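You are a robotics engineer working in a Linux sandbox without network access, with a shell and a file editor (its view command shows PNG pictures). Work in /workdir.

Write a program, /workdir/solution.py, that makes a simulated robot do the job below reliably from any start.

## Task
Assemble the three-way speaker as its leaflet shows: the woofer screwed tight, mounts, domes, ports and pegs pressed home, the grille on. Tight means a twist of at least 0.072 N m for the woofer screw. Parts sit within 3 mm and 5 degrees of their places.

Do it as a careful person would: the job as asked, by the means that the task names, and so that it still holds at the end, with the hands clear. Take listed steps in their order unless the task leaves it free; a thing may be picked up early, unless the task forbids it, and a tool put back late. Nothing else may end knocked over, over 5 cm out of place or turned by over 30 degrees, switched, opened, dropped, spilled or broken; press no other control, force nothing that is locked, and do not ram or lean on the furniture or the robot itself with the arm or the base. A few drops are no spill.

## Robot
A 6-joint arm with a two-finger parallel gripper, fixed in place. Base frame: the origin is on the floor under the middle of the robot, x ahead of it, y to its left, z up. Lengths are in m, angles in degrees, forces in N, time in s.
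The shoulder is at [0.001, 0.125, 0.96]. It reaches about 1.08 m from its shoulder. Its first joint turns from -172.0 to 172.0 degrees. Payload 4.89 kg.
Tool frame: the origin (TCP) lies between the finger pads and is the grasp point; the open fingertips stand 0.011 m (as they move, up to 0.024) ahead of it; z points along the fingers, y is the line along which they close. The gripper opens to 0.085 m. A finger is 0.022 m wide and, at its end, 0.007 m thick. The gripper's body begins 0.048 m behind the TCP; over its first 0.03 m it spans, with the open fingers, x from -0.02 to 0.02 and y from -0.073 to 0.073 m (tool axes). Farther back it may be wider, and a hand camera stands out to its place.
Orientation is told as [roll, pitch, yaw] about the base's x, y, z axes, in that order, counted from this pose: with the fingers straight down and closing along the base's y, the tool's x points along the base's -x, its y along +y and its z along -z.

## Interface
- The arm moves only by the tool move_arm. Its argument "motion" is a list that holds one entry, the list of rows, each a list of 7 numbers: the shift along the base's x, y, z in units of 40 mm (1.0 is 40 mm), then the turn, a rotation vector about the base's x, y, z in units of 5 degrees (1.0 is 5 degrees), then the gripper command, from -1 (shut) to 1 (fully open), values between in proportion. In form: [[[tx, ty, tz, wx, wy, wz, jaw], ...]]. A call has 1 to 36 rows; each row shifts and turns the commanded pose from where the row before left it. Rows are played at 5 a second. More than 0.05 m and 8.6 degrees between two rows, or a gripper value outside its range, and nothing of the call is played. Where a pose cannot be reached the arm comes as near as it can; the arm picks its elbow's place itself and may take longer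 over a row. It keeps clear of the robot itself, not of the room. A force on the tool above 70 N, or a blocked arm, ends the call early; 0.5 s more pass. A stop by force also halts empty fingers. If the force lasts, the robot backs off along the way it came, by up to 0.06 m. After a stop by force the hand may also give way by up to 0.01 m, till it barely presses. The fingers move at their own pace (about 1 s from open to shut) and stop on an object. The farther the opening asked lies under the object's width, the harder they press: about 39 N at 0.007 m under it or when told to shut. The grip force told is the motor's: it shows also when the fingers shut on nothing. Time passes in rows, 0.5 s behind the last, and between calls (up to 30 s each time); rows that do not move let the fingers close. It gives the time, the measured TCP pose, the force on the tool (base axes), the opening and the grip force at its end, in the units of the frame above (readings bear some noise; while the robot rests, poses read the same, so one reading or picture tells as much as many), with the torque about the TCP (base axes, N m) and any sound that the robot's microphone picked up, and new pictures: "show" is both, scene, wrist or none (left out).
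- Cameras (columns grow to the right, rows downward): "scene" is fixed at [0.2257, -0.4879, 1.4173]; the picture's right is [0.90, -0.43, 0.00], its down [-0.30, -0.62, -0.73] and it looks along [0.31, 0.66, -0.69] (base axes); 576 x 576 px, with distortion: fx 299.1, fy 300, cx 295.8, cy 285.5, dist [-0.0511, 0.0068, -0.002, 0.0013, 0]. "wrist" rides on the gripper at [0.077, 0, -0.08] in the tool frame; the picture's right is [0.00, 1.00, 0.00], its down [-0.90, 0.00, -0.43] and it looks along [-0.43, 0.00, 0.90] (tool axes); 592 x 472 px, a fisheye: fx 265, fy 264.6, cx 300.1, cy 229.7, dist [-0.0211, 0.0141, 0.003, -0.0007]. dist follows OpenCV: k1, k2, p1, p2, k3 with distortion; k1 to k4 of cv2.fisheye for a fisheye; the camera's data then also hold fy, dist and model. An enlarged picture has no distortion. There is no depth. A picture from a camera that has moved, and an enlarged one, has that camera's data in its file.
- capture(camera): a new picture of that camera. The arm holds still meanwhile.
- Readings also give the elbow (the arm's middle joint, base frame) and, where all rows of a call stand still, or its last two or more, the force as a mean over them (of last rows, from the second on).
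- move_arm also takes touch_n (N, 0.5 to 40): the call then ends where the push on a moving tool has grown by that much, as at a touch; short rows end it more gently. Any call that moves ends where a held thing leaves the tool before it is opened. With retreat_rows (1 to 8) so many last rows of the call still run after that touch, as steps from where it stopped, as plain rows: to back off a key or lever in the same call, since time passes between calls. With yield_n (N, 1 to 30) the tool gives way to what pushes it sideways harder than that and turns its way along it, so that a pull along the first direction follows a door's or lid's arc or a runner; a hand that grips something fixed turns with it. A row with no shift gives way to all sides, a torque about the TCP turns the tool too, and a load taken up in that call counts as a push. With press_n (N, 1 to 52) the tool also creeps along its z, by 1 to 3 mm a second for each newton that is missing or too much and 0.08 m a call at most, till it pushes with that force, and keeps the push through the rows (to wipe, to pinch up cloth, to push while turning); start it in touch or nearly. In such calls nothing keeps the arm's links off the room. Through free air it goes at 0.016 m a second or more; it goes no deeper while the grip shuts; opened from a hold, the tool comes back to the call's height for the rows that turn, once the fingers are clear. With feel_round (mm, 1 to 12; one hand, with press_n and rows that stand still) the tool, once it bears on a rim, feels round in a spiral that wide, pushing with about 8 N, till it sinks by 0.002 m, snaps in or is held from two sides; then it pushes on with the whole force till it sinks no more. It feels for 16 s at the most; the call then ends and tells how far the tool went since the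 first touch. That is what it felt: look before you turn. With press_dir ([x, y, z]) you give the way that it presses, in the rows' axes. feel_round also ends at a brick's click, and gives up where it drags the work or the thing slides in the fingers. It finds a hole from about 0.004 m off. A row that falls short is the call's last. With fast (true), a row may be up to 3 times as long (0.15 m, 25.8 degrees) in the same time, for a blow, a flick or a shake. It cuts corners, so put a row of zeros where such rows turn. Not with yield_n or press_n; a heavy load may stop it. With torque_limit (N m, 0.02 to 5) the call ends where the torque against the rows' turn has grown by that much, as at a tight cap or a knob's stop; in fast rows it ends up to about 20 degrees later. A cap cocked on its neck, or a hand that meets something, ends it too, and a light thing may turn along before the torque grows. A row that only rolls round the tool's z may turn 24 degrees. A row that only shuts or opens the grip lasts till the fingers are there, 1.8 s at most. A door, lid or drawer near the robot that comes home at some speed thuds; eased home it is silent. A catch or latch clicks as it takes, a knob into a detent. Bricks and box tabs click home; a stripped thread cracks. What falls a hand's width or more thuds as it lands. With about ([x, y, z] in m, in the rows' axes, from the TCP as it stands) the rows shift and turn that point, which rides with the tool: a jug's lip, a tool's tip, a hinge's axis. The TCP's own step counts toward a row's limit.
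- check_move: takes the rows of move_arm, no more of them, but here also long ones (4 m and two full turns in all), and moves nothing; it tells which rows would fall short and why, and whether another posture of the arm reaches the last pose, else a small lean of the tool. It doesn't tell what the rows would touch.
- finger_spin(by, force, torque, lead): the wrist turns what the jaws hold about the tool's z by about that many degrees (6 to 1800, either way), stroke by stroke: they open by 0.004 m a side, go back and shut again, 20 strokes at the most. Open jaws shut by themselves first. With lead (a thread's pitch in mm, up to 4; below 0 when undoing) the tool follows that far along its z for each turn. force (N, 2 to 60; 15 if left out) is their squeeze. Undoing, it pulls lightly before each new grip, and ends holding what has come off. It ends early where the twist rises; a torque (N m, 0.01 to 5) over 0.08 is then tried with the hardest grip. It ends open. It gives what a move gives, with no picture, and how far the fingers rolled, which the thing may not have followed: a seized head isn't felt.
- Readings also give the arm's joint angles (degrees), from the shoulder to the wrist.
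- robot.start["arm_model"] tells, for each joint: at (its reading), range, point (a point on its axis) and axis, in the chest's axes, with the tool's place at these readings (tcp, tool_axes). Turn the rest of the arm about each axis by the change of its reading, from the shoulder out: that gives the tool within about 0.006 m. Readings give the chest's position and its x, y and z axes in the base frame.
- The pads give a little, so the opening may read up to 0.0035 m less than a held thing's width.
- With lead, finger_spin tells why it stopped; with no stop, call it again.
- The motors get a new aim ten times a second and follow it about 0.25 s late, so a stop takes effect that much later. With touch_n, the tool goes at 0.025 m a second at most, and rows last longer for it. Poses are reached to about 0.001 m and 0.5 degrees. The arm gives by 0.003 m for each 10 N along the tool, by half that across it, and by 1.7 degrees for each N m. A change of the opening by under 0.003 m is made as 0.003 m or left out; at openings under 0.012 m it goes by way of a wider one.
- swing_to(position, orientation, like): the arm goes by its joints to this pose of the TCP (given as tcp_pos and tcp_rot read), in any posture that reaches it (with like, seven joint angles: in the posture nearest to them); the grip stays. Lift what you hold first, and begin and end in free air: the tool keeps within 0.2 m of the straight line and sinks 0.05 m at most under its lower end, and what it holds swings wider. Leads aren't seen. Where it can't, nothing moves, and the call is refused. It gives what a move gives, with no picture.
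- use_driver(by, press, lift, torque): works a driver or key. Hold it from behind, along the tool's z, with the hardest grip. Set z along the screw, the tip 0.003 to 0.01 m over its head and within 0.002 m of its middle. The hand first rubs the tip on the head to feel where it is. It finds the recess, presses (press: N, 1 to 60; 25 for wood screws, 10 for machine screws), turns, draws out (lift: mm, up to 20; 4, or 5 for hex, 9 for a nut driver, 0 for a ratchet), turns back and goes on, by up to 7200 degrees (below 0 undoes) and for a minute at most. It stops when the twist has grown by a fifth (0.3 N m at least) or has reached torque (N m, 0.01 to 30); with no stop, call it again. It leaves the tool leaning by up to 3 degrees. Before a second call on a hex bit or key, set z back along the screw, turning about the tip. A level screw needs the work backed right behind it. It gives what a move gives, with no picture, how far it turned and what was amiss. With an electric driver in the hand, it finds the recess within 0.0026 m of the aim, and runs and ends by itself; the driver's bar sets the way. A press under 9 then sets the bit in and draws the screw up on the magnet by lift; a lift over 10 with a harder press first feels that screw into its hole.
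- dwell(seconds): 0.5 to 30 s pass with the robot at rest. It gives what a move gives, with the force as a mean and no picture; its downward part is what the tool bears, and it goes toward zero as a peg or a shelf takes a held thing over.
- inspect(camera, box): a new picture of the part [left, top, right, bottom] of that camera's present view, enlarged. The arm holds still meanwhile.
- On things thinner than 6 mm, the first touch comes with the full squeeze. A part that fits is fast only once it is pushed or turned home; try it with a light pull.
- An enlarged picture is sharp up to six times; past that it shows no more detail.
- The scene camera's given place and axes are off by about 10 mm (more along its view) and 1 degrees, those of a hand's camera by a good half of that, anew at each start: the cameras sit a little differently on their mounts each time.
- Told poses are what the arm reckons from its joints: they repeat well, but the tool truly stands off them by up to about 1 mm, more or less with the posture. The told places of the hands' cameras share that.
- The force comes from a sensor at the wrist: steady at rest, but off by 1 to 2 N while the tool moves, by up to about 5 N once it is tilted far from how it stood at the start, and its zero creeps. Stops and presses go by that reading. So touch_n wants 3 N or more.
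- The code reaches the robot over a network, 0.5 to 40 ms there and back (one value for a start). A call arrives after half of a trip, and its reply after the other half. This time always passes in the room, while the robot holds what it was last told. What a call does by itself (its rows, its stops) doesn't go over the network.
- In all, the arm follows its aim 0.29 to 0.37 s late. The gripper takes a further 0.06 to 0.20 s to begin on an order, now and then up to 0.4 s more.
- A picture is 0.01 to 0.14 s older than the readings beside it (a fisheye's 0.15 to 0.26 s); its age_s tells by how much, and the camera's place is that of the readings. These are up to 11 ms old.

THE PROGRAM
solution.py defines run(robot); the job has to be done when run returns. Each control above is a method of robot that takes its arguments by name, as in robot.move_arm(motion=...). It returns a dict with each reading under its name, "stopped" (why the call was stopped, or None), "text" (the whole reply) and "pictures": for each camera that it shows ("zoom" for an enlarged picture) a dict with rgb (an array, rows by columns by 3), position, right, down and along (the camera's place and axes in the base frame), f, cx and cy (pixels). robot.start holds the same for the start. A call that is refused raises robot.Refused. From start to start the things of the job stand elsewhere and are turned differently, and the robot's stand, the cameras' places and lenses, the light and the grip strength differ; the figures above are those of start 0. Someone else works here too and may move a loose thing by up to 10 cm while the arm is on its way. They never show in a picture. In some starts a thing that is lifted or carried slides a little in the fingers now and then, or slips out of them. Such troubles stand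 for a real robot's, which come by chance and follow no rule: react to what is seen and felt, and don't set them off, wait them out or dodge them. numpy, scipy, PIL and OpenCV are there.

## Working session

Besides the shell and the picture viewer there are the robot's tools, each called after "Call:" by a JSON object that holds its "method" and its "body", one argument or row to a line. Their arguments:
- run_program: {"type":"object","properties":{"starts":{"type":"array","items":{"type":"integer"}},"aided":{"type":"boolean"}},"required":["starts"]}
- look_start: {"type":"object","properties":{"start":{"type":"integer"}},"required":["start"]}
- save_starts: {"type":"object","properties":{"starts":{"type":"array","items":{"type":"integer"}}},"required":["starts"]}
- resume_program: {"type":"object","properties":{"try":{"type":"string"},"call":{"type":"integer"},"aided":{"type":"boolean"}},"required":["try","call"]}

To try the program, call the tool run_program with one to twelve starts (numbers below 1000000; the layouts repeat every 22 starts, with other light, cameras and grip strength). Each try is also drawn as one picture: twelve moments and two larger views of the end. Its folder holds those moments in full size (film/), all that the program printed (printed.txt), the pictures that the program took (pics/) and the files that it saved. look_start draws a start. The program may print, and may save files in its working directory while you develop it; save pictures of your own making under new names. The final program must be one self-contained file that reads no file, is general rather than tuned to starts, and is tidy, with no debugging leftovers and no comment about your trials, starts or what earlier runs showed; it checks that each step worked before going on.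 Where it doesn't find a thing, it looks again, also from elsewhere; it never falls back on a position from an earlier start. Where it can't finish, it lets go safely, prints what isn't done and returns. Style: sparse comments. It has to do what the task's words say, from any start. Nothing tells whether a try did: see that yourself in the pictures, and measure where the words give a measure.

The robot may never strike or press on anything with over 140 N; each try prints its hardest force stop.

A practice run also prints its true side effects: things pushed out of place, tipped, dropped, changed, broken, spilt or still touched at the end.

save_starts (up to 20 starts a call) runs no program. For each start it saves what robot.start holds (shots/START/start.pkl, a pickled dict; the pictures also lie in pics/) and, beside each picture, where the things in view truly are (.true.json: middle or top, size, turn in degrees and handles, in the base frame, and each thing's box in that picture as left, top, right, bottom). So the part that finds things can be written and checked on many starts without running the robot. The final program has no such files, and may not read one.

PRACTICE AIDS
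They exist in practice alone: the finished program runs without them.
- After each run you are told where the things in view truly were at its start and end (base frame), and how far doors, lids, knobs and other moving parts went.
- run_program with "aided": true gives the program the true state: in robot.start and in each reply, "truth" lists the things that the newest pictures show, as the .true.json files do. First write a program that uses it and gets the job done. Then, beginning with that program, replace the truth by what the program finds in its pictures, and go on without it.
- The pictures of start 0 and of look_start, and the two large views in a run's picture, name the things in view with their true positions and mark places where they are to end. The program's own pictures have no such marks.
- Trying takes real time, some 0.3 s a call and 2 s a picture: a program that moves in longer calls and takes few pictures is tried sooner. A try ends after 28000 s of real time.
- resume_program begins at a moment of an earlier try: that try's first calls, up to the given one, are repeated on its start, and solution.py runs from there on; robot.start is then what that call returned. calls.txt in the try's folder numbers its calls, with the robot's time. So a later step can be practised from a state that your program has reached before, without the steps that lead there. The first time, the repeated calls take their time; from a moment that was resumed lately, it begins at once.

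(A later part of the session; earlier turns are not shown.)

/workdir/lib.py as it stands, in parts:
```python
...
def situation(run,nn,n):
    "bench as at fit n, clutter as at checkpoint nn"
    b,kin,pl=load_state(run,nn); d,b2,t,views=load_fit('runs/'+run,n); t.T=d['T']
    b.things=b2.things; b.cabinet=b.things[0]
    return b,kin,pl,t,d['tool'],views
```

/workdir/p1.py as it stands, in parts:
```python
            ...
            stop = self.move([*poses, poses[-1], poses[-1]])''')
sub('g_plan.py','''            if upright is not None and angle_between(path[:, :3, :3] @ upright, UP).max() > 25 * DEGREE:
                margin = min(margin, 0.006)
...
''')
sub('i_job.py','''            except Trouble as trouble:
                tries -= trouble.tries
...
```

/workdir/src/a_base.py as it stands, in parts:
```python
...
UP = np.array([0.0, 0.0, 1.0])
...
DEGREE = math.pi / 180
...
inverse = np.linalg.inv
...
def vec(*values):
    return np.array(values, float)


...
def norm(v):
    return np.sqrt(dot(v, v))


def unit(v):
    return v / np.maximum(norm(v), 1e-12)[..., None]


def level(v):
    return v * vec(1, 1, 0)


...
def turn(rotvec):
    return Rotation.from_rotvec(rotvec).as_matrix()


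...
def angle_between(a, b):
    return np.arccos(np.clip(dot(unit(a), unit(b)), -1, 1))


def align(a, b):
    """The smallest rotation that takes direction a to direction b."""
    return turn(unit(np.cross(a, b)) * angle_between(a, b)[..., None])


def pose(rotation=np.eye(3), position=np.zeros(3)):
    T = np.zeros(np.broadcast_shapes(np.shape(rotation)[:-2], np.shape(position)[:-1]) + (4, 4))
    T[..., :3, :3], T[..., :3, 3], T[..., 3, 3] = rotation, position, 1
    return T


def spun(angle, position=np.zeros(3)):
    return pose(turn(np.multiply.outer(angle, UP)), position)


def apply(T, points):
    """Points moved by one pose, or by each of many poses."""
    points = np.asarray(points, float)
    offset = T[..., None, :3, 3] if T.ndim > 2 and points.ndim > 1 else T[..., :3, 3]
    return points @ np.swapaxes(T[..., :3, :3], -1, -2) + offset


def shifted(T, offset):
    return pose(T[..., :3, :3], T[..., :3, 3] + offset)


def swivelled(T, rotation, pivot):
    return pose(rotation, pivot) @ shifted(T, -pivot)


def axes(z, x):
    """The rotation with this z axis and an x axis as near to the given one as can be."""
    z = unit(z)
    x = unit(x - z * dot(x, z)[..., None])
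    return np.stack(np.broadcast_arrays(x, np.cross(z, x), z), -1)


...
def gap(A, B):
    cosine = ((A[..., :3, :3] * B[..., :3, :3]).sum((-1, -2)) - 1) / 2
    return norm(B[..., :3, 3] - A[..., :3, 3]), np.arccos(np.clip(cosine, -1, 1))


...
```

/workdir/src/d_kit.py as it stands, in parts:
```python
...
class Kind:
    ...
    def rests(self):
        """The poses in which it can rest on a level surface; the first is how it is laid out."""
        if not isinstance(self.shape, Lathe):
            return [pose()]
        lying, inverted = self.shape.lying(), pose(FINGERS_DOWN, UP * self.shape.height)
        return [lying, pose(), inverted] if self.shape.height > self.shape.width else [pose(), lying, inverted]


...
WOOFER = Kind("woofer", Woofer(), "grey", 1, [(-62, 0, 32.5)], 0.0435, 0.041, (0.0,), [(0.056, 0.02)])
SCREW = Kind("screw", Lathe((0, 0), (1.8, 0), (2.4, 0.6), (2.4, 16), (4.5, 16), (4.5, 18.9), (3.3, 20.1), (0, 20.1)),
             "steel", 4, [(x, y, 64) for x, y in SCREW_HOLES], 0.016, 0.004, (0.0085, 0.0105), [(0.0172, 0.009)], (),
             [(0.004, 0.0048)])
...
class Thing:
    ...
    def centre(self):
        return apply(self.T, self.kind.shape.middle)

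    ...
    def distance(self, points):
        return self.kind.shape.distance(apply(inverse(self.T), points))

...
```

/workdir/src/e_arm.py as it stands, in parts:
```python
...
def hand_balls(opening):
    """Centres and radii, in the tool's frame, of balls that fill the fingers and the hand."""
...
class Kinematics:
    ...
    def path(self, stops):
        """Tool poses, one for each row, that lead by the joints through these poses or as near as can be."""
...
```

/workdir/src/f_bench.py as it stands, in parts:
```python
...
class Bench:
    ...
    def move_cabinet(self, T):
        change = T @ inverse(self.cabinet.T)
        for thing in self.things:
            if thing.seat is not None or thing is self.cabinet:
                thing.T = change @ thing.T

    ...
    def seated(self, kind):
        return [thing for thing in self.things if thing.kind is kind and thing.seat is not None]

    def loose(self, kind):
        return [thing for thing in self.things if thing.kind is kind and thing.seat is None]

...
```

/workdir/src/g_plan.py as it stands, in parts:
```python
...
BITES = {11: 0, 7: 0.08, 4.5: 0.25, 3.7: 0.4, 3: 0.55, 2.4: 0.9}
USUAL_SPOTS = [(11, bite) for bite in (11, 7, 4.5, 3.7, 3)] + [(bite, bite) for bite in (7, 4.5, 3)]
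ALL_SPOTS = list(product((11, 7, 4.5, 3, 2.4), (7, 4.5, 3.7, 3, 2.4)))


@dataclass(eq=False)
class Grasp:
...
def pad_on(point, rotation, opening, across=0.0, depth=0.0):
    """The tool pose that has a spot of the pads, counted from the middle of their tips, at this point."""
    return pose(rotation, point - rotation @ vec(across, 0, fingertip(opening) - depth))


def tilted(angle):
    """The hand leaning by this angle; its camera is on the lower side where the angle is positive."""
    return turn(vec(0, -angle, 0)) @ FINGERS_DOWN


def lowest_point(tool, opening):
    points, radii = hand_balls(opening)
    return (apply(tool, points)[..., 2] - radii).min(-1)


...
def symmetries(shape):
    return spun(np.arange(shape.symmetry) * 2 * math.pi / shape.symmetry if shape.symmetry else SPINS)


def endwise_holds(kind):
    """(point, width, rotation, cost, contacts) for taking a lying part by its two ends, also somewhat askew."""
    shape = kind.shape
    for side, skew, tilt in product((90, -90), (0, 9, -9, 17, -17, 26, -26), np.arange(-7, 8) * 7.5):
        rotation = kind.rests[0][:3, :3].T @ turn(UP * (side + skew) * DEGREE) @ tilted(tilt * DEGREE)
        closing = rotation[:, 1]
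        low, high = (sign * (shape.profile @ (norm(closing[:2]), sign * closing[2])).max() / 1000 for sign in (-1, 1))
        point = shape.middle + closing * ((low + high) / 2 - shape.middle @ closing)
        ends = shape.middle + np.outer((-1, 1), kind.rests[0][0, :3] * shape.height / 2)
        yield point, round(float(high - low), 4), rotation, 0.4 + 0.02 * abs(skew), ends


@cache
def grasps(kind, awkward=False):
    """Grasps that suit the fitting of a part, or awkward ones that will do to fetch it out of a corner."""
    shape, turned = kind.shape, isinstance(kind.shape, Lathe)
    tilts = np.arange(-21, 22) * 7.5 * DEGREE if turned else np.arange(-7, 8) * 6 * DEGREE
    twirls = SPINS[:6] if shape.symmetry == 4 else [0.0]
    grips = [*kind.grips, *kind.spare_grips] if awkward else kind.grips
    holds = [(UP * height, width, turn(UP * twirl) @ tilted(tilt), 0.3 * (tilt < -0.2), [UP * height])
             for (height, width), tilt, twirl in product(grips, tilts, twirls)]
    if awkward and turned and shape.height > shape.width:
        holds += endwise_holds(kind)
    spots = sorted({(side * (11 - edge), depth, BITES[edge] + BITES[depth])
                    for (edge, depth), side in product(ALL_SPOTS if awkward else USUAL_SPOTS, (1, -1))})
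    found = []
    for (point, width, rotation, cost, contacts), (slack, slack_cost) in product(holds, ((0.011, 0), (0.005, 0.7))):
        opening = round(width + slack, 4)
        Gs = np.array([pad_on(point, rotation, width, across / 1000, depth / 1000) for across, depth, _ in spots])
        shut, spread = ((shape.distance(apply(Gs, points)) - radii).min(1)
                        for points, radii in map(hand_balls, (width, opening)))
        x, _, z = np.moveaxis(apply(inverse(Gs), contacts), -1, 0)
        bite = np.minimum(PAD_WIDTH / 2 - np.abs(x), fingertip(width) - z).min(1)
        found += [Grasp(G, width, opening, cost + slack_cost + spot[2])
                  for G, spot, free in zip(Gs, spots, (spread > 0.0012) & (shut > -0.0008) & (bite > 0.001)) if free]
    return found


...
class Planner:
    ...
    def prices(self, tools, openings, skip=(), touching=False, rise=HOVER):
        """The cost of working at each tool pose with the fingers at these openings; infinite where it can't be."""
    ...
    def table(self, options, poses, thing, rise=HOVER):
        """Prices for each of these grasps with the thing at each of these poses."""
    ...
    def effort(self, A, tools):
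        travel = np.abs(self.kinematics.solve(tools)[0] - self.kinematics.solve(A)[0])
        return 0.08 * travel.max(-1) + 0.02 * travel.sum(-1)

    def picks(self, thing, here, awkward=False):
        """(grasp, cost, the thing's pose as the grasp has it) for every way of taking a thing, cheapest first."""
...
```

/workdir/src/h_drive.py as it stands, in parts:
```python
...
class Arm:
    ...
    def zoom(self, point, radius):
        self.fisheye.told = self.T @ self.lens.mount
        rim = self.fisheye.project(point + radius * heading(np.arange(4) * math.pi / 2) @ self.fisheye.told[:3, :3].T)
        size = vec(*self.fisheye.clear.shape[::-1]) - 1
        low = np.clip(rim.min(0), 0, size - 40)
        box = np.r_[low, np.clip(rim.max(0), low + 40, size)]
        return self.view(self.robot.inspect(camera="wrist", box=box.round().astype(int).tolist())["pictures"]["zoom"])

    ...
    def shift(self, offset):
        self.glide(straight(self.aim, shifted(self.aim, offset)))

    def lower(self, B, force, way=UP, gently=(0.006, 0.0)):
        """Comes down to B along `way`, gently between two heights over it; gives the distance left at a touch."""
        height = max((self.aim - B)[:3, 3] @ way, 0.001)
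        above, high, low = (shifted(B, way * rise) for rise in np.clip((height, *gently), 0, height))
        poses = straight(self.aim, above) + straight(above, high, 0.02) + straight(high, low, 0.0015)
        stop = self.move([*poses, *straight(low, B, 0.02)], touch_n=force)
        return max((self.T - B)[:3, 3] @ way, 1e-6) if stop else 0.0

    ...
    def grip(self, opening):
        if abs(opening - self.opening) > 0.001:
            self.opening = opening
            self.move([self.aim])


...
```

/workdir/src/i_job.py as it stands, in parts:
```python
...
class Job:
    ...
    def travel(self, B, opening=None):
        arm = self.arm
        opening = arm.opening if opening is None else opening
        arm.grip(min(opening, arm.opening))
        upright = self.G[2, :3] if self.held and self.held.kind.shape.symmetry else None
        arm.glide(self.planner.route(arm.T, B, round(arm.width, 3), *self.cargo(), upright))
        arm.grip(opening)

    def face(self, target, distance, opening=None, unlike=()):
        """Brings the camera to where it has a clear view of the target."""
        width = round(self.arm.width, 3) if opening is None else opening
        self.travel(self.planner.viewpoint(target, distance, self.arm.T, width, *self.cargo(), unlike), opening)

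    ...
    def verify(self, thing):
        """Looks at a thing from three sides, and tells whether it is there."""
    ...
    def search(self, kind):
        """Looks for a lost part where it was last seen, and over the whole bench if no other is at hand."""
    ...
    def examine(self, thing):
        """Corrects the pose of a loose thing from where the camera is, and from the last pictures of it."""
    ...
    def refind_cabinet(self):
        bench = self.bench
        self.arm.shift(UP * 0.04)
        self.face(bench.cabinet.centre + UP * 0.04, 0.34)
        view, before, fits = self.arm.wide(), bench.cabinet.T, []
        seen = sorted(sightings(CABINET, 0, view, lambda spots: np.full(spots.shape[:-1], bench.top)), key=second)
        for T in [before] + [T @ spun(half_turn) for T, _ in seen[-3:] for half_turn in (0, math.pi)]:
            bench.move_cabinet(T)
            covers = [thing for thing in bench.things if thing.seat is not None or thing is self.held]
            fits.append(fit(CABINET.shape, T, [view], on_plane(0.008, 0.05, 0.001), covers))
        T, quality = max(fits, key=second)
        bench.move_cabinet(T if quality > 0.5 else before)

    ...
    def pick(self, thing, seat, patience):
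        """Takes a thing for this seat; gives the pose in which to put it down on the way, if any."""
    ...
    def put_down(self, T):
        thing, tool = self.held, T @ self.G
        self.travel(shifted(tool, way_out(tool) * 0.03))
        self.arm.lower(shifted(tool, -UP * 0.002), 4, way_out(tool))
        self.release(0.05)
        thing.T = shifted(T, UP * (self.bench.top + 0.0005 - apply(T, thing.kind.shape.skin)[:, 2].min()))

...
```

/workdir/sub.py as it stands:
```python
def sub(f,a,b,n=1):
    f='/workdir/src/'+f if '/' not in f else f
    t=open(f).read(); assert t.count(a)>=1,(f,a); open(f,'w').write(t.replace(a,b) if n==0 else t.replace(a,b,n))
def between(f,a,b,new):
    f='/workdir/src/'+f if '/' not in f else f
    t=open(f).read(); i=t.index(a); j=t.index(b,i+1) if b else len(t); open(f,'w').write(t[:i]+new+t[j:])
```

```bash
cd /workdir; export OMP_NUM_THREADS=1 OPENBLAS_NUM_THREADS=1; cat > cases.py <<'E'
from lib import *
import re,os
def cases(kind='screw',runs='runs/0[3-5]*'):
    out=[]
    for f in sorted(glob.glob(runs+'/log.txt')):
        run=f.split('/')[1]
        if run<'036' or not os.path.exists(f'runs/{run}/start.pkl'): continue
        plan=None; left=None; n=None
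        for l in open(f):
            m=re.search(r'checkpoint (\d+)',l)
            if m: left=int(m[1])
            if ' plan ' in l: plan=l
            m=re.search(r'#(\d+) examine',l)
            if m: n=int(m[1])
            m=re.search(r'grip '+kind+r' width ([\d.e-]+)',l)
            if m and plan and left is not None:
                w=re.search(r' w (\d+)/(\d+)',plan)
                if int(w[1])>={'screw':15,'peg':40}[kind]: out.append((run,left,n,float(m[1]),plan.split('cost')[1].strip()))
    return out
E
cat > t91.py <<'E'
from cases import *
shape=SCREW.shape; rest=SCREW.rests[0]
def family(skew,roll):
    found=[]
    for side,s,r,tilt,slack in product((0,180),{skew,-skew},{roll,-roll},np.arange(-7,8)*7.5,(0.011,0.005)):
        R=rest[:3,:3].T@turn(UP*(side+s)*DEGREE)@turn(vec(r*DEGREE,0,0))@tilted(tilt*DEGREE)
        point=UP*0.0174; width=0.009
        for (edge,depth),sd in product(ALL_SPOTS,(1,-1)):
            G=pad_on(point,R,width,sd*(11-edge)/1000,depth/1000)
            for extra in (0,0.008,0.016):
                opening=round(width+slack+extra,4); P,rad=hand_balls(opening)
                if (shape.distance(apply(G,P[:60]))-rad[:60]).min()>0.0012 and (shape.distance(apply(G,P[:60]*(1,-1,1)))-rad[:60]).min()>0.0012:
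                    found.append(Grasp(G,width,opening,BITES[edge]+BITES[depth]+0.7*(slack<0.01))); break
    return found
fams={k:family(*k) for k in [(0,0),(0,5),(0,9),(15,0),(30,0),(45,0),(15,5),(30,5)]}
print(rest[:3,2],{k:len(v) for k,v in fams.items()})
for run,nn,n,w,plan in cases():
    try: b,kin,pl,t,A,views=situation(run,nn,n)
    except Exception as e: continue
    if t.centre[2]>0.73: continue
    T=pose(axes(t.T[:3,2],-UP),t.T[:3,3]); R0=T[:3,:3]@rest[:3,:3].T
    Ts=T@symmetries(shape); T=Ts[np.argmax([(X[:3,:3]@rest[:3,:3].T)[2,2] for X in Ts])]
    res=[]
    for k,opts in fams.items():
        c=pl.table(opts,T[None],t)[:,0]+[g.cost for g in opts]
        res.append(f'{c.min():5.2f}')
    print(run,n,w,plan[:50].ljust(50),*res,flush=True)
E
timeout 560 python3 t91.py
```

```text
[0.9907 0.     0.1357] {(0, 0): 3000, (0, 5): 6000, (0, 9): 6000, (15, 0): 6000, (30, 0): 6000, (45, 0): 6000, (15, 5): 12000, (30, 5): 12000}
036_start42 24 0.0201 4.34/7.15 grasp 2.03 w 21/32 lean 45>30 r 0.87>0.7   inf   inf   inf   inf   inf   inf   inf   inf
036_start42 25 0.0204 2.06/5.86 grasp 1.50 w 21/32 lean 22>37 r 0.79>0.8  2.20  1.39  3.02  1.02  1.02  0.69  1.69  1.59
036_start42 35 0.0204 1.79/6.34 grasp 1.50 w 21/32 lean 15>15 r 0.79>0.7   inf  1.07  2.19  0.90  0.52  0.49  0.99  0.67
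036_start43 27 0.0 2.39/5.88 grasp 1.85 w 21/32 lean 45>15 r 0.87>0.7   inf   inf   inf   inf   inf  1.74   inf  3.32
036_start43 29 0.02 2.77/6.08 grasp 2.20 w 21/32 lean 45>15 r 0.88>0.7   inf   inf   inf   inf   inf   inf   inf   inf
036_start43 41 0.0205 1.59/5.38 grasp 1.30 w 21/32 lean 7>7 r 0.65>0.75    inf   inf   inf   inf  2.29  1.98   inf  3.01
036_start60 38 0.004 2.59/4.76 grasp 1.68 w 21/32 lean 7>45 r 0.61>0.66   inf  4.30  4.87  2.36   inf   inf  1.48  1.47
036_start60 45 0.0208 2.92/5.15 grasp 2.03 w 21/32 lean 38>10 r 0.90>0.7   inf  3.91   inf  3.53  1.35  1.11  2.73  1.85
037_start30 32 0.0 2.79/5.59 grasp 2.03 w 21/32 lean 38>9 r 1.02>0.82   inf   inf   inf   inf  1.42  1.25  2.41  2.12
037_start30 34 0.004 2.67/5.13 grasp 1.85 w 21/32 lean 37>8 r 1.03>0.82   inf   inf   inf   inf   inf   inf   inf   inf
037_start50 37 0.0201 0.82/3.32 grasp 0.80 w 21/32 lean 0>0 r 0.69>0.61   0.25  0.73  1.23  0.25  0.25  0.25  0.73  0.58
038_start33 30 0.0 1.30/4.39 grasp 1.03 w 21/32 lean 7>7 r 0.80>0.79   1.79  0.73  1.23  1.63  1.30  1.02  0.73  0.58
038_start33 32 0.0207 2.43/4.71 grasp 1.89 w 21/32 lean 23>9 r 0.73>0.79   inf   inf   inf   inf  1.82  1.36  4.78  3.99
038_start35 25 0.0201 1.33/3.75 grasp 1.03 w 21/32 lean 7>7 r 0.85>0.61    inf   inf   inf   inf  1.58  0.49   inf  3.72
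038_start35 36 0.0204 0.82/3.60 grasp 0.80 w 21/32 lean 0>0 r 0.77>0.61    inf   inf   inf   inf  2.10  0.93   inf  2.12
038_start40 32 0.0208 1.80/3.93 grasp 1.53 w 21/32 lean 0>0 r 0.80>0.65    inf   inf   inf   inf   inf  2.89   inf   inf
043_start101 25 0.0 3.06/5.62 grasp 1.82 w 20/31 lean 8>8 r 0.85>0.62    inf   inf   inf   inf   inf   inf   inf   inf
043_start101 32 0.0204 0.97/4.54 grasp 0.80 w 21/32 lean 0>0 r 0.78>0.62    inf   inf   inf   inf  1.65  0.93   inf  1.94
043_start50 30 0.0041 3.17/5.51 grasp 1.89 w 21/32 lean 15>15 r 0.72>0.6   inf   inf   inf   inf   inf   inf   inf   inf
044_start101 22 0.02 1.57/3.85 grasp 1.30 w 21/32 lean 7>7 r 0.85>0.62    inf   inf   inf   inf  2.33  1.01   inf  3.31
044_start101 30 0.0204 0.81/4.05 grasp 0.80 w 21/32 lean 0>0 r 0.75>0.62    inf   inf   inf   inf  1.55  1.02   inf  2.25
044_start24 39 0.0203 0.98/4.76 grasp 0.88 w 21/32 lean 0>0 r 0.75>0.85    inf   inf   inf  2.81  1.17  0.69  2.49  1.84
044_start33 42 0.0201 1.06/4.27 grasp 1.03 w 21/32 lean 7>7 r 0.81>0.79   1.17  0.73  1.23  1.73  1.30  1.02  0.73  0.58
046_start110 13 0.0209 2.35/4.09 grasp 1.68 w 21/32 lean 23>8 r 0.95>0.73  1.45  1.85   inf  0.92  0.92  0.92  1.64  1.68
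046_start111 38 0.0041 3.10/6.15 grasp 1.89 w 21/32 lean 22>9 r 0.93>0.74   inf   inf   inf   inf   inf  1.38   inf  1.76
046_start113 33 0.0206 3.24/4.39 grasp 1.39 w 21/32 lean 0>0 r 0.71>0.66    inf   inf   inf   inf   inf  3.46   inf   inf
046_start114 25 0.0205 0.92/4.04 grasp 0.80 w 21/32 lean 0>0 r 0.68>0.58    inf  3.61  3.54   inf  2.34  0.85  3.31  2.34
046_start114 28 0.0205 1.10/5.02 grasp 1.03 w 21/32 lean 7>7 r 0.87>0.75    inf   inf   inf  2.89  1.34  0.64  4.74  2.25
046_start114 33 0.004 2.50/5.81 grasp 1.64 w 21/32 lean 7>8 r 0.87>0.75    inf   inf   inf  3.12  1.70  0.87   inf   inf
046_start118 25 0.02 2.77/4.50 grasp 1.85 w 21/32 lean 37>8 r 1.02>0.66   inf   inf   inf   inf  1.44  1.27  2.45  2.14
050_start126 24 0.0 2.93/4.26 grasp 2.03 w 21/32 lean 38>9 r 0.90>0.66   inf   inf   inf   inf  5.28  1.30   inf  2.33
050_start126 30 0.0075 2.55/4.01 grasp 1.82 w 20/31 lean 8>8 r 0.61>0.66   2.54  3.32  3.33  1.20  0.56  0.33  1.72  0.81
050_start130 22 0.0 1.78/3.70 grasp 1.55 w 21/32 lean 15>2 r 0.79>0.74   inf  1.53   inf  0.92  0.54  0.69  1.11  1.00
050_start130 24 0.0199 1.74/3.90 grasp 1.50 w 21/32 lean 15>0 r 0.78>0.73  1.94  2.48  2.09  1.06  0.69  0.69  1.39  1.34
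050_start130 30 0.0204 4.30/5.06 grasp 2.03 w 21/32 lean 45>4 r 0.88>0.74   inf   inf   inf   inf   inf   inf   inf   inf
050_start131 25 0.0039 2.75/5.20 grasp 1.85 w 21/32 lean 45>1 r 0.87>0.67   inf   inf   inf   inf  4.50  2.55   inf  3.28
050_start131 33 0.0203 1.15/4.16 grasp 1.05 w 21/32 lean 0>0 r 0.65>0.67    inf   inf   inf   inf  2.12  1.72   inf  2.66
```

```bash
cd /workdir; export OMP_NUM_THREADS=1 OPENBLAS_NUM_THREADS=1
python3 - <<'E'
from sub import *
sub('i_job.py','''        for T in [before] + [T @ spun(half_turn) for T, _ in seen[-3:] for half_turn in (0, math.pi)]:
            bench.move_cabinet(T)
''','''        guesses = [T @ spun(half_turn) for T, _ in seen[-3:] for half_turn in (0, math.pi)]
        for T in [before] + [T for T in guesses if gap(T, before)[1] < math.pi / 2 or not bench.seated(WOOFER)]:
            bench.move_cabinet(T)
''')
E
cat > e5.py <<'E'
pl=job.planner
thing=min(bench.loose(SCREW),key=lambda t:norm(t.centre-bench.base))
seat=np.array(SCREW.seats[2])/1000
target=job.pick(thing,seat,0.6); job.put_down(target)
home=thing.centre
def relocate():
    job.face(thing.centre,0.2,0.04)
    ok=False
    try:
        job.examine(thing); thing.views=[]
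    except Trouble:
        bench.things.append(thing); thing.views=[]
        DEBUG('verify',job.verify(thing)); thing.views=[]
def trial(skew,tilt,depth=0.003):
    shape=SCREW.shape; rest=SCREW.rests[0]
    T=pose(axes(thing.T[:3,2],-UP),thing.T[:3,3]); Ts=T@symmetries(shape); T=Ts[np.argmax([(X[:3,:3]@rest[:3,:3].T)[2,2] for X in Ts])]
    opts=[]
    for side,s,t in product((0,180),(skew,-skew),(tilt,-tilt)):
        R=rest[:3,:3].T@turn(UP*(side+s)*DEGREE)@tilted(t*DEGREE); c=R[:,1]
        low,high=(sg*(shape.profile@(norm(c[:2]),sg*c[2])).max()/1000 for sg in (-1,1))
        point=shape.middle+c*((low+high)/2-shape.middle@c)
        across=np.sign(t)*0.0001*abs(t)*2
        tool=T@pad_on(point,R,high-low,across,depth); op=round(float(high-low)+0.011,4)
        tool=shifted(tool,UP*(bench.top+0.0005-lowest_point(tool,round(float(high-low),4))))
        opts.append((tool,pl.prices(tool[None],[op],[thing],True)[0]+pl.effort(arm.T,tool[None])[0],op,high-low))
    tool,cost,op,w=min(opts,key=second)
    job.travel(shifted(tool,UP*0.04),op)
    left=arm.lower(shifted(tool,-UP*0.0012),4); arm.grip(0.0); w1=arm.width
    try:
        arm.shift(UP*0.05); arm.shift(vec(0.06,0,0)); arm.shift(vec(-0.06,0,0)); w2=arm.width
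        cv2.imwrite(f'h{skew}_{tilt}_{len(arm.biases)}.jpg',arm.zoom(apply(arm.T,vec(0,0,0.021)),0.025).rgb[...,::-1])
        arm.lower(tool,4)
    except Trouble as e: w2=str(e)
    arm.grip(op); arm.shift(UP*0.05)
    before=thing.T; c0=thing.centre
    if w1<w-0.003:
        x=unit(np.cross(tool[:3,1],UP)); x*=np.sign(x@thing.T[:3,2]); thing.T=swivelled(thing.T,align(level(thing.T[:3,2]),x),thing.centre)
    pred=thing.T; relocate()
    DEBUG('TRIAL',skew,tilt,'w',round(w*1000,1),'->',w1,w2,'left',left*1000,'moved',(thing.centre-c0)*1000,'turned',angle_between(before[:3,2],thing.T[:3,2])/DEGREE,'off pred',angle_between(pred[:3,2],thing.T[:3,2])/DEGREE)
relocate()
for skew,tilt in [(30,0),(45,0),(60,0),(30,0),(45,0),(60,0),(15,0),(30,15),(45,15),(60,15),(45,25),(75,0),(45,8),(30,8)]:
    trial(skew,tilt)
E
python3 resume.py 050_start126 17 : e5.py
```

```text
['127 234.8 s move_arm', '128 234.8 s inspect', '129 234.8 s inspect'] 234.8
```

Call:
{"method": "resume_program", "body": {
  "try": "050_start126",
  "call": 129
}}

```text
start 126: the program ran to its end; ended at 602 s after 219 calls; force stops 0; side effects: none; picture: runs/051_start126/film.png
truly, at the start (base frame, m): three-way cabinet middle [0.495, -0.566, 0.758], turned -135.0 degrees; square woofer middle [0.411, -0.795, 0.753], turned 27.0 degrees; slatted grille middle [0.804, -0.41, 0.725], turned -158.0 degrees; woofer screw middle [0.277, -0.61, 0.723], turned -143.0 degrees; woofer screw middle [0.325, -0.639, 0.723], turned 171.0 degrees; woofer screw middle [0.336, -0.857, 0.723], turned -66.0 degrees; midrange mount middle [0.647, -0.613, 0.74], turned -106.0 degrees; dome midrange middle [0.285, -0.744, 0.739], turned 6.0 degrees; tweeter mount middle [0.438, -0.389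, 0.735], turned -33.0 degrees; dome tweeter middle [0.061, -0.698, 0.734], turned 117.0 degrees; bass port middle [0.305, -0.487, 0.736], turned 71.0 degrees; bass port middle [0.387, -0.506, 0.736], turned -126.0 degrees; grille peg middle [0.732, -0.496, 0.736], turned 14.0 degrees; grille peg middle [0.736, -0.4, 0.736], turned -163.0 degrees; grille peg middle [0.836, -0.364, 0.727], turned 107.0 degrees; grille peg middle [0.467, -0.28, 0.727], turned -17.0 degrees
truly, at the end (base frame, m): three-way cabinet middle [0.494, -0.566, 0.758], turned -135.0 degrees; square woofer middle [0.538, -0.522, 0.785], turned 45.0 degrees; slatted grille middle [0.804, -0.41, 0.725], turned -158.0 degrees; woofer screw middle [0.655, -0.301, 0.723], turned 160.0 degrees; woofer screw middle [0.59, -0.522, 0.799], turned 23.0 degrees; midrange mount middle [0.647, -0.613, 0.74], turned -106.0 degrees; dome midrange middle [0.285, -0.744, 0.739], turned 6.0 degrees; tweeter mount middle [0.393, -0.351, 0.735], turned -31.0 degrees; dome tweeter middle [0.061, -0.698, 0.734], turned 117.0 degrees; bass port middle [0.305, -0.487, 0.736], turned 71.0 degrees; bass port middle [0.387, -0.506, 0.736], turned -126.0 degrees; grille peg middle [0.732, -0.496, 0.736], turned 14.0 degrees; grille peg middle [0.736, -0.4, 0.736], turned -163.0 degrees; grille peg middle [0.836, -0.364, 0.727], turned 107.0 degrees; grille peg middle [0.467, -0.28, 0.727], turned -17.0 degrees; peg block middle [0.573, -0.247, 0.73], turned -135.0 degrees
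```

```bash
cd /workdir; grep "TRIAL\|verify\|grip \|plan" runs/051_start126/log.txt | cut -c1-200
```

```text
 235.9   140 plan screw direct False cost 2.64/4.06 grasp 1.82 w 20/31 lean 8>8 r 0.61>0.66 z 722.6
 253.2   150 grip screw width 0.0043 miss [ 0.59 -0.7   0.7 ] left 1.282 air 0.7721
 290.9   179 TRIAL 30 0 w 15.1 -> 0.0093 0.0093 left 0 moved [0.73 2.71 0.  ] turned 25.62 off pred 4.101
 313.9   193 TRIAL 45 0 w 17.7 -> 0.0087 0.0087 left 0 moved [-0.23  1.14  0.  ] turned 43.06 off pred 1.501
 336.8   210 TRIAL 60 0 w 19.9 -> 0.0087 0.0087 left 0.2314 moved [-2.07 -3.82  0.  ] turned 66.33 off pred 6.967
 358.9   224 TRIAL 30 0 w 15.1 -> 0.0093 0.0093 left 0.6084 moved [-0.11 -0.15  0.  ] turned 21.25 off pred 8.473
 380.9   238 TRIAL 45 0 w 17.7 -> 0.0087 0.0087 left 0 moved [-2.89  2.64  0.  ] turned 38.52 off pred 6.047
 404.6   256 TRIAL 60 0 w 19.9 -> 0.0087 0.0087 left 0.2284 moved [6.04 5.19 0.  ] turned 63.84 off pred 4.463
 426.8   275 TRIAL 15 0 w 11.4 -> 0.0093 0.0093 left 0 moved [0.36 0.32 0.  ] turned 8.488 off pred 8.488
 448.2   293 TRIAL 30 15 w 15.1 -> 0.0087 0.0087 left 0.5931 moved [ 0.59 -0.66  0.  ] turned 28.68 off pred 1.04
 472.6   316 TRIAL 45 15 w 17.7 -> 0.0041 0.0041 left 0.2828 moved [-1.01 -1.25  0.  ] turned 43.29 off pred 1.271
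 504.4   353 verify True
 504.4   353 TRIAL 60 15 w 19.9 -> 0.0087 0.0041 left 0 moved [ 7.51  1.08 -0.49] turned 26.04 off pred 85.3
 534.9   376 TRIAL 45 25 w 17.7 -> 0.0087 0.0087 left 0 moved [ 1.8  -0.37  0.  ] turned 32.03 off pred 12.55
 557.1   393 TRIAL 75 0 w 20.7 -> 0.0209 0.0209 left 0 moved [-0.86  1.55  0.  ] turned 1.327 off pred 1.327
 579.3   411 TRIAL 45 8 w 17.7 -> 0.0087 0.0087 left 0 moved [ 1.91 -1.21  0.  ] turned 43.46 off pred 1.103
 601.5   433 TRIAL 30 8 w 15.1 -> 0.0093 0.0093 left 0.4441 moved [ 0.82 -0.66  0.  ] turned 24.32 off pred 5.401
```

```bash
cd /workdir; export OMP_NUM_THREADS=1 OPENBLAS_NUM_THREADS=1
python3 - <<'E'
from sub import *
between('g_plan.py','def endwise_holds(kind):','@cache\ndef grasps','''def endwise_holds(kind):
    """(point, width, rotation, cost, contacts) for taking a lying part by its ends; far askew, it swings crosswise."""
    shape, rest = kind.shape, kind.rests[0][:3, :3]
    for (skew, cost), side, hand, tilt in product(SKEWS.items(), (90, -90), (1, -1), np.arange(-7, 8) * 7.5):
        rotation = rest.T @ turn(UP * (side + hand * skew) * DEGREE) @ tilted(tilt * DEGREE)
        closing = rotation[:, 1]
        low, high = (sign * (shape.profile @ (norm(closing[:2]), sign * closing[2])).max() / 1000 for sign in (-1, 1))
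        point = shape.middle + closing * ((low + high) / 2 - shape.middle @ closing)
        ends = shape.middle + np.outer((-1, 1), rest[0] * shape.height * (0.5 if skew < 40 else 0.33))
        if (skew or hand > 0) and (skew < 40 or kind is SCREW):
            yield point, round(float(high - low), 4), rotation, cost, ends


''')
sub('g_plan.py','''ALL_SPOTS = list(product((11, 7, 4.5, 3, 2.4), (7, 4.5, 3.7, 3, 2.4)))
''','''ALL_SPOTS = list(product((11, 7, 4.5, 3, 2.4), (7, 4.5, 3.7, 3, 2.4)))
# Angles between a lying part's axis and the line along which the fingers close, and their costs.
SKEWS = {0: 0.4, 9: 0.6, 17: 0.8, 28: 0.9, 45: 0.3, 60: 0.2, 75: 0.1}
''')
E
sed -n 48,66p src/g_plan.py
cat > t92.py <<'E'
from cases import *
t0=time.time(); print(len(grasps(SCREW,True)),time.time()-t0)
for run,nn,n,w,plan in cases()+[('050_start126',16,38,0,''),('050_start126',17,26,0,''),('046_start110',17,37,0,''),('046_start114',17,41,0,'')]:
    try: b,kin,pl,t,A,views=situation(run,nn,n)
    except Exception as e: continue
    if t.centre[2]>0.73: continue
    t0=time.time(); P=pl.picks(t,A,True); s=''
    if P:
        g,c,T=P[0]; tool=T@g.G
        s=f'cost {c:.2f} grasp {g.cost:.2f} w {g.width*1000:.0f}/{g.opening*1000:.0f} skew {np.degrees(np.arccos(abs(unit(level(T[:3,2]))@tool[:3,1]))):.0f} lean {angle_between(tool[:3,2],-UP)/DEGREE:.0f} air {1000*(lowest_point(tool,g.width)-b.top):.1f}'
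    print(run,n,w,plan[:50].ljust(50),s,round(time.time()-t0,1),flush=True)
E
timeout 560 python3 t92.py
```

```text
def endwise_holds(kind):
    """(point, width, rotation, cost, contacts) for taking a lying part by its ends; far askew, it swings crosswise."""
    shape, rest = kind.shape, kind.rests[0][:3, :3]
    for (skew, cost), side, hand, tilt in product(SKEWS.items(), (90, -90), (1, -1), np.arange(-7, 8) * 7.5):
        rotation = rest.T @ turn(UP * (side + hand * skew) * DEGREE) @ tilted(tilt * DEGREE)
        closing = rotation[:, 1]
        low, high = (sign * (shape.profile @ (norm(closing[:2]), sign * closing[2])).max() / 1000 for sign in (-1, 1))
        point = shape.middle + closing * ((low + high) / 2 - shape.middle @ closing)
        ends = shape.middle + np.outer((-1, 1), rest[0] * shape.height * (0.5 if skew < 40 else 0.33))
        if (skew or hand > 0) and (skew < 40 or kind is SCREW):
            yield point, round(float(high - low), 4), rotation, cost, ends


@cache
def grasps(kind, awkward=False):
    """Grasps that suit the fitting of a part, or awkward ones that will do to fetch it out of a corner."""
    shape, turned = kind.shape, isinstance(kind.shape, Lathe)
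20260 1.0554113388061523
036_start42 24 0.0201 4.34/7.15 grasp 2.03 w 21/32 lean 45>30 r 0.87>0.7 cost 4.20 grasp 2.05 w 21/32 skew 9 lean 45 air -0.2 0.9
036_start42 25 0.0204 2.06/5.86 grasp 1.50 w 21/32 lean 22>37 r 0.79>0.8 cost 1.64 grasp 1.50 w 21/32 skew 0 lean 23 air -0.3 1.0
036_start42 35 0.0204 1.79/6.34 grasp 1.50 w 21/32 lean 15>15 r 0.79>0.7 cost 1.03 grasp 0.93 w 18/29 skew 45 lean 8 air -0.2 0.9
036_start43 27 0.0 2.39/5.88 grasp 1.85 w 21/32 lean 45>15 r 0.87>0.7 cost 2.36 grasp 1.85 w 21/32 skew nan lean 45 air -0.2 1.0
036_start43 29 0.02 2.77/6.08 grasp 2.20 w 21/32 lean 45>15 r 0.88>0.7 cost 2.37 grasp 1.85 w 21/32 skew 2 lean 45 air -0.2 0.9
036_start43 41 0.0205 1.59/5.38 grasp 1.30 w 21/32 lean 7>7 r 0.65>0.75  cost 1.08 grasp 1.05 w 21/32 skew 2 lean 0 air -0.1 1.0
036_start60 38 0.004 2.59/4.76 grasp 1.68 w 21/32 lean 7>45 r 0.61>0.66 cost 0.87 grasp 0.78 w 18/29 skew 45 lean 7 air 0.0 1.1
036_start60 45 0.0208 2.92/5.15 grasp 2.03 w 21/32 lean 38>10 r 0.90>0.7 cost 3.01 grasp 2.05 w 21/32 skew 9 lean 38 air -0.1 0.8
037_start30 32 0.0 2.79/5.59 grasp 2.03 w 21/32 lean 38>9 r 1.02>0.82 cost 2.57 grasp 2.05 w 21/32 skew 9 lean 38 air -0.1 0.6
037_start30 34 0.004 2.67/5.13 grasp 1.85 w 21/32 lean 37>8 r 1.03>0.82 cost 2.38 grasp 1.85 w 21/32 skew 0 lean 38 air -0.1 0.6
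037_start50 37 0.0201 0.82/3.32 grasp 0.80 w 21/32 lean 0>0 r 0.69>0.61  cost 0.41 grasp 0.25 w 9/20 skew 90 lean 0 air 0.1 1.4
038_start33 30 0.0 1.30/4.39 grasp 1.03 w 21/32 lean 7>7 r 0.80>0.79  cost 1.26 grasp 1.20 w 21/32 skew 4 lean 7 air -0.2 1.0
038_start33 32 0.0207 2.43/4.71 grasp 1.89 w 21/32 lean 23>9 r 0.73>0.79 cost 2.09 grasp 1.95 w 21/32 skew 17 lean 23 air -0.3 1.1
038_start35 25 0.0201 1.33/3.75 grasp 1.03 w 21/32 lean 7>7 r 0.85>0.61  cost 1.06 grasp 1.03 w 21/32 skew 0 lean 7 air -0.2 1.0
038_start35 36 0.0204 0.82/3.60 grasp 0.80 w 21/32 lean 0>0 r 0.77>0.61  cost 0.81 grasp 0.80 w 21/32 skew nan lean 0 air -0.0 1.2
038_start40 32 0.0208 1.80/3.93 grasp 1.53 w 21/32 lean 0>0 r 0.80>0.65  cost 1.55 grasp 1.25 w 21/32 skew 9 lean 0 air -0.0 1.0
043_start101 25 0.0 3.06/5.62 grasp 1.82 w 20/31 lean 8>8 r 0.85>0.62  cost 2.40 grasp 1.03 w 21/32 skew 0 lean 8 air -0.2 1.0
043_start101 32 0.0204 0.97/4.54 grasp 0.80 w 21/32 lean 0>0 r 0.78>0.62  cost 0.81 grasp 0.80 w 21/32 skew nan lean 0 air -0.0 1.1
043_start50 30 0.0041 3.17/5.51 grasp 1.89 w 21/32 lean 15>15 r 0.72>0.6 cost 2.74 grasp 1.40 w 21/32 skew 9 lean 7 air 0.1 1.0
044_start101 22 0.02 1.57/3.85 grasp 1.30 w 21/32 lean 7>7 r 0.85>0.62  cost 1.34 grasp 1.30 w 21/32 skew 2 lean 8 air -0.3 0.9
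044_start101 30 0.0204 0.81/4.05 grasp 0.80 w 21/32 lean 0>0 r 0.75>0.62  cost 0.81 grasp 0.80 w 21/32 skew nan lean 0 air -0.0 1.2
044_start24 39 0.0203 0.98/4.76 grasp 0.88 w 21/32 lean 0>0 r 0.75>0.85  cost 0.81 grasp 0.80 w 21/32 skew 0 lean 0 air -0.0 1.2
044_start33 42 0.0201 1.06/4.27 grasp 1.03 w 21/32 lean 7>7 r 0.81>0.79  cost 1.06 grasp 1.03 w 21/32 skew 2 lean 7 air -0.3 1.1
046_start110 13 0.0209 2.35/4.09 grasp 1.68 w 21/32 lean 23>8 r 0.95>0.73 cost 1.65 grasp 0.95 w 9/20 skew 90 lean 45 air -0.1 0.7
046_start111 38 0.0041 3.10/6.15 grasp 1.89 w 21/32 lean 22>9 r 0.93>0.74 cost 2.93 grasp 1.95 w 21/32 skew 17 lean 22 air -0.3 0.7
046_start113 33 0.0206 3.24/4.39 grasp 1.39 w 21/32 lean 0>0 r 0.71>0.66  cost 3.38 grasp 1.45 w 21/32 skew 17 lean 0 air -0.0 1.1
046_start114 25 0.0205 0.92/4.04 grasp 0.80 w 21/32 lean 0>0 r 0.68>0.58  cost 0.85 grasp 0.80 w 21/32 skew 2 lean 0 air -0.1 1.3
046_start114 28 0.0205 1.10/5.02 grasp 1.03 w 21/32 lean 7>7 r 0.87>0.75  cost 1.05 grasp 1.03 w 21/32 skew 0 lean 7 air -0.2 1.0
046_start114 33 0.004 2.50/5.81 grasp 1.64 w 21/32 lean 7>8 r 0.87>0.75  cost 2.30 grasp 1.70 w 21/32 skew 17 lean 7 air -0.2 1.1
046_start118 25 0.02 2.77/4.50 grasp 1.85 w 21/32 lean 37>8 r 1.02>0.66 cost 2.58 grasp 2.05 w 21/32 skew 9 lean 38 air -0.1 0.6
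050_start126 24 0.0 2.93/4.26 grasp 2.03 w 21/32 lean 38>9 r 0.90>0.66 cost 2.89 grasp 1.85 w 21/32 skew 2 lean 37 air -0.1 0.8
050_start126 30 0.0075 2.55/4.01 grasp 1.82 w 20/31 lean 8>8 r 0.61>0.66  cost 1.03 grasp 0.78 w 18/29 skew 45 lean 0 air -0.0 1.1
050_start130 22 0.0 1.78/3.70 grasp 1.55 w 21/32 lean 15>2 r 0.79>0.74 cost 1.38 grasp 0.93 w 18/29 skew 45 lean 7 air -0.2 0.9
050_start130 24 0.0199 1.74/3.90 grasp 1.50 w 21/32 lean 15>0 r 0.78>0.73 cost 1.57 grasp 1.50 w 21/32 skew nan lean 15 air -0.0 0.9
050_start130 30 0.0204 4.30/5.06 grasp 2.03 w 21/32 lean 45>4 r 0.88>0.74 cost 4.38 grasp 2.05 w 21/32 skew 9 lean 45 air -0.2 0.9
050_start131 25 0.0039 2.75/5.20 grasp 1.85 w 21/32 lean 45>1 r 0.87>0.67 cost 2.36 grasp 1.85 w 21/32 skew nan lean 45 air -0.2 1.1
050_start131 33 0.0203 1.15/4.16 grasp 1.05 w 21/32 lean 0>0 r 0.65>0.67  cost 1.07 grasp 1.05 w 21/32 skew nan lean 0 air -0.0 1.1
050_start126 38 0                                                     0.9
050_start126 26 0                                                     0.9
046_start110 37 0                                                     1.0
046_start114 41 0                                                     0.6/workdir/t92.py:10: RuntimeWarning: invalid value encountered in arccos
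  s=f'cost {c:.2f} grasp {g.cost:.2f} w {g.width*1000:.0f}/{g.opening*1000:.0f} skew {np.degrees(np.arccos(abs(unit(level(T[:3,2]))@tool[:3,1]))):.0f} lean {angle_between(tool[:3,2],-UP)/DEGREE:.0f} air {1000*(lowest_point(tool,g.width)-b.top):.1f}'
```

```bash
cd /workdir; export OMP_NUM_THREADS=1 OPENBLAS_NUM_THREADS=1
cat > t91.py <<'E'
from cases import *
shape=SCREW.shape; rest=SCREW.rests[0]
def family(skew,roll):
    found=[]
    for side,s,r,tilt,slack in product((0,180),{skew,-skew},{roll,-roll},np.arange(-7,8)*7.5,(0.011,)):
        R=rest[:3,:3].T@turn(UP*(side+s)*DEGREE)@turn(vec(r*DEGREE,0,0))@tilted(tilt*DEGREE)
        point=UP*0.0174; width=0.009
        for (edge,depth),sd in product(ALL_SPOTS,(1,-1)):
            G=pad_on(point,R,width,sd*(11-edge)/1000,depth/1000)
            for extra in (0,0.008,0.016):
                opening=round(width+slack+extra,4); P,rad=hand_balls(opening)
                if (shape.distance(apply(G,P[:60]))-rad[:60]).min()>0.0012 and (shape.distance(apply(G,P[:60]*(1,-1,1)))-rad[:60]).min()>0.0012:
                    g=Grasp(G,width,opening,BITES[edge]+BITES[depth]+0.7*(slack<0.01)); g.info=(tilt,sd*(11-edge),depth,opening*1000,np.round(apply(inverse(G),[UP*0.0174,UP*0.003])[:,[0,2]]*1000-(0,24.3),1).tolist()); found.append(g); break
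    return found
fams={k:family(*k) for k in [(30,0),(45,0),(60,0)]}
for run,nn,n,w,plan in cases()+[('050_start126',16,38,0,'lean 99>'),('050_start126',17,26,0,'lean 99>'),('046_start110',17,37,0,'lean 99>'),('046_start114',17,41,0,'lean 99>')]:
    if int(re.search(r'lean (\d+)>',plan)[1])<15: continue
    try: b,kin,pl,t,A,views=situation(run,nn,n)
    except Exception as e: continue
    if t.centre[2]>0.73: continue
    T=pose(axes(t.T[:3,2],-UP),t.T[:3,3]); R0=T[:3,:3]@rest[:3,:3].T
    Ts=T@symmetries(shape); T=Ts[np.argmax([(X[:3,:3]@rest[:3,:3].T)[2,2] for X in Ts])]
    print(run,n,w,plan[:52])
    for k,opts in fams.items():
        c=pl.table(opts,T[None],t)[:,0]+[g.cost for g in opts]
        if np.isfinite(c.min()): print('      ',k[0],f'{c.min():5.2f}',opts[c.argmin()].info)
E
timeout 560 python3 t91.py | sed 's/np.float64//g'
```

```text
036_start42 24 0.0201 4.34/7.15 grasp 2.03 w 21/32 lean 45>30 r 0.87>0.79 
036_start42 25 0.0204 2.06/5.86 grasp 1.50 w 21/32 lean 22>37 r 0.79>0.83 
       30  1.02 ((30.0), 6.5, 3, 20.0, [[6.5, -3.0], [18.2, -7.5]])
       45  0.69 ((-15.0), -4, 3, 28.0, [[-4.0, -3.0], [5.2, 1.5]])
       60  0.69 ((15.0), 4, 3, 36.0, [[4.0, -3.0], [-2.4, 0.8]])
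036_start42 35 0.0204 1.79/6.34 grasp 1.50 w 21/32 lean 15>15 r 0.79>0.71 
       30  0.52 ((-7.5), -4, 3.7, 28.0, [[-4.0, -3.7], [8.0, -0.1]])
       45  0.49 ((-7.5), -4, 3.7, 36.0, [[-4.0, -3.7], [5.7, -0.4]])
       60  0.49 ((-7.5), -4, 3.7, 36.0, [[-4.0, -3.7], [2.8, -0.8]])
036_start43 27 0.0 2.39/5.88 grasp 1.85 w 21/32 lean 45>15 r 0.87>0.75 
       45  1.74 ((-45.0), -6.5, 2.4, 20.0, [[-6.5, -2.4], [-0.7, 6.1]])
       60  1.45 ((-45.0), -8, 3.7, 28.0, [[-8.0, -3.7], [-4.3, 2.8]])
036_start43 29 0.02 2.77/6.08 grasp 2.20 w 21/32 lean 45>15 r 0.88>0.75 
       60  2.70 ((-45.0), -6.5, 2.4, 28.0, [[-6.5, -2.4], [-2.8, 4.1]])
036_start60 45 0.0208 2.92/5.15 grasp 2.03 w 21/32 lean 38>10 r 0.90>0.70 
       30  1.35 ((-30.0), -6.5, 3, 20.0, [[-6.5, -3.0], [-18.2, -7.5]])
       45  1.11 ((-30.0), -6.5, 3, 20.0, [[-6.5, -3.0], [-16.2, -6.3]])
       60  1.30 ((37.5), 8, 3.7, 28.0, [[8.0, -3.7], [14.8, -6.5]])
037_start30 32 0.0 2.79/5.59 grasp 2.03 w 21/32 lean 38>9 r 1.02>0.82 z
       30  1.42 ((-37.5), -8, 3.7, 20.0, [[-8.0, -3.7], [0.6, 5.4]])
       45  1.25 ((-30.0), -6.5, 3, 28.0, [[-6.5, -3.0], [1.3, 3.8]])
       60  1.21 ((30.0), 6.5, 3, 28.0, [[6.5, -3.0], [1.3, 2.3]])
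037_start30 34 0.004 2.67/5.13 grasp 1.85 w 21/32 lean 37>8 r 1.03>0.82 z
       60  1.53 ((45.0), 8, 3.7, 28.0, [[8.0, -3.7], [4.3, 2.8]])
038_start33 32 0.0207 2.43/4.71 grasp 1.89 w 21/32 lean 23>9 r 0.73>0.79 z
       30  1.82 ((-30.0), -6.5, 3, 20.0, [[-6.5, -3.0], [-18.2, -7.5]])
       45  1.36 ((22.5), 4, 2.4, 28.0, [[4.0, -2.4], [14.1, -4.4]])
       60  0.92 ((15.0), 4, 3, 36.0, [[4.0, -3.0], [11.4, -2.9]])
043_start50 30 0.0041 3.17/5.51 grasp 1.89 w 21/32 lean 15>15 r 0.72>0.69 
046_start110 13 0.0209 2.35/4.09 grasp 1.68 w 21/32 lean 23>8 r 0.95>0.73 z
       30  0.92 ((22.5), 6.5, 3, 20.0, [[6.5, -3.0], [18.7, -5.9]])
       45  0.92 ((22.5), 6.5, 3, 20.0, [[6.5, -3.0], [16.6, -5.0]])
       60  1.02 ((22.5), 6.5, 3, 28.0, [[6.5, -3.0], [13.8, -3.9]])
046_start111 38 0.0041 3.10/6.15 grasp 1.89 w 21/32 lean 22>9 r 0.93>0.74 z
       45  1.38 ((22.5), 6.5, 3, 28.0, [[6.5, -3.0], [-2.1, 2.7]])
       60  1.34 ((15.0), 4, 3, 36.0, [[4.0, -3.0], [-2.4, 0.8]])
046_start118 25 0.02 2.77/4.50 grasp 1.85 w 21/32 lean 37>8 r 1.02>0.66 z
       30  1.44 ((-37.5), -8, 3.7, 20.0, [[-8.0, -3.7], [0.6, 5.4]])
       45  1.27 ((-30.0), -6.5, 3, 28.0, [[-6.5, -3.0], [1.3, 3.8]])
       60  1.23 ((30.0), 6.5, 3, 28.0, [[6.5, -3.0], [1.3, 2.3]])
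050_start126 24 0.0 2.93/4.26 grasp 2.03 w 21/32 lean 38>9 r 0.90>0.66 z
       30  5.28 ((-52.5), -8.6, 4.5, 20.0, [[-8.6, -4.5], [-17.7, -13.1]])
       45  1.30 ((37.5), 8, 3.7, 20.0, [[8.0, -3.7], [17.2, -8.3]])
       60  1.30 ((37.5), 8, 3.7, 28.0, [[8.0, -3.7], [14.8, -6.5]])
050_start130 22 0.0 1.78/3.70 grasp 1.55 w 21/32 lean 15>2 r 0.79>0.74 z
       30  0.54 ((-7.5), -4, 3.7, 28.0, [[-4.0, -3.7], [8.0, -0.1]])
       45  0.69 ((-15.0), -4, 3, 28.0, [[-4.0, -3.0], [5.2, 1.5]])
       60  0.49 ((-7.5), -4, 3.7, 36.0, [[-4.0, -3.7], [2.8, -0.8]])
050_start130 24 0.0199 1.74/3.90 grasp 1.50 w 21/32 lean 15>0 r 0.78>0.73 z
       30  0.69 ((-15.0), -4, 3, 20.0, [[-4.0, -3.0], [7.4, 2.1]])
       45  0.69 ((-15.0), -4, 3, 28.0, [[-4.0, -3.0], [5.2, 1.5]])
       60  0.69 ((-15.0), -4, 3, 36.0, [[-4.0, -3.0], [2.4, 0.8]])
050_start130 30 0.0204 4.30/5.06 grasp 2.03 w 21/32 lean 45>4 r 0.88>0.74 z
050_start131 25 0.0039 2.75/5.20 grasp 1.85 w 21/32 lean 45>1 r 0.87>0.67 z
       30  4.50 ((-52.5), -8, 3, 20.0, [[-8.0, -3.0], [-2.0, 8.0]])
       45  2.55 ((-45.0), -6.5, 2.4, 20.0, [[-6.5, -2.4], [-0.7, 6.1]])
       60  1.45 ((-45.0), -8, 3.7, 28.0, [[-8.0, -3.7], [-4.3, 2.8]])
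050_start126 38 0 lean 99>
050_start126 26 0 lean 99>
046_start110 37 0 lean 99>
046_start114 41 0 lean 99>
```

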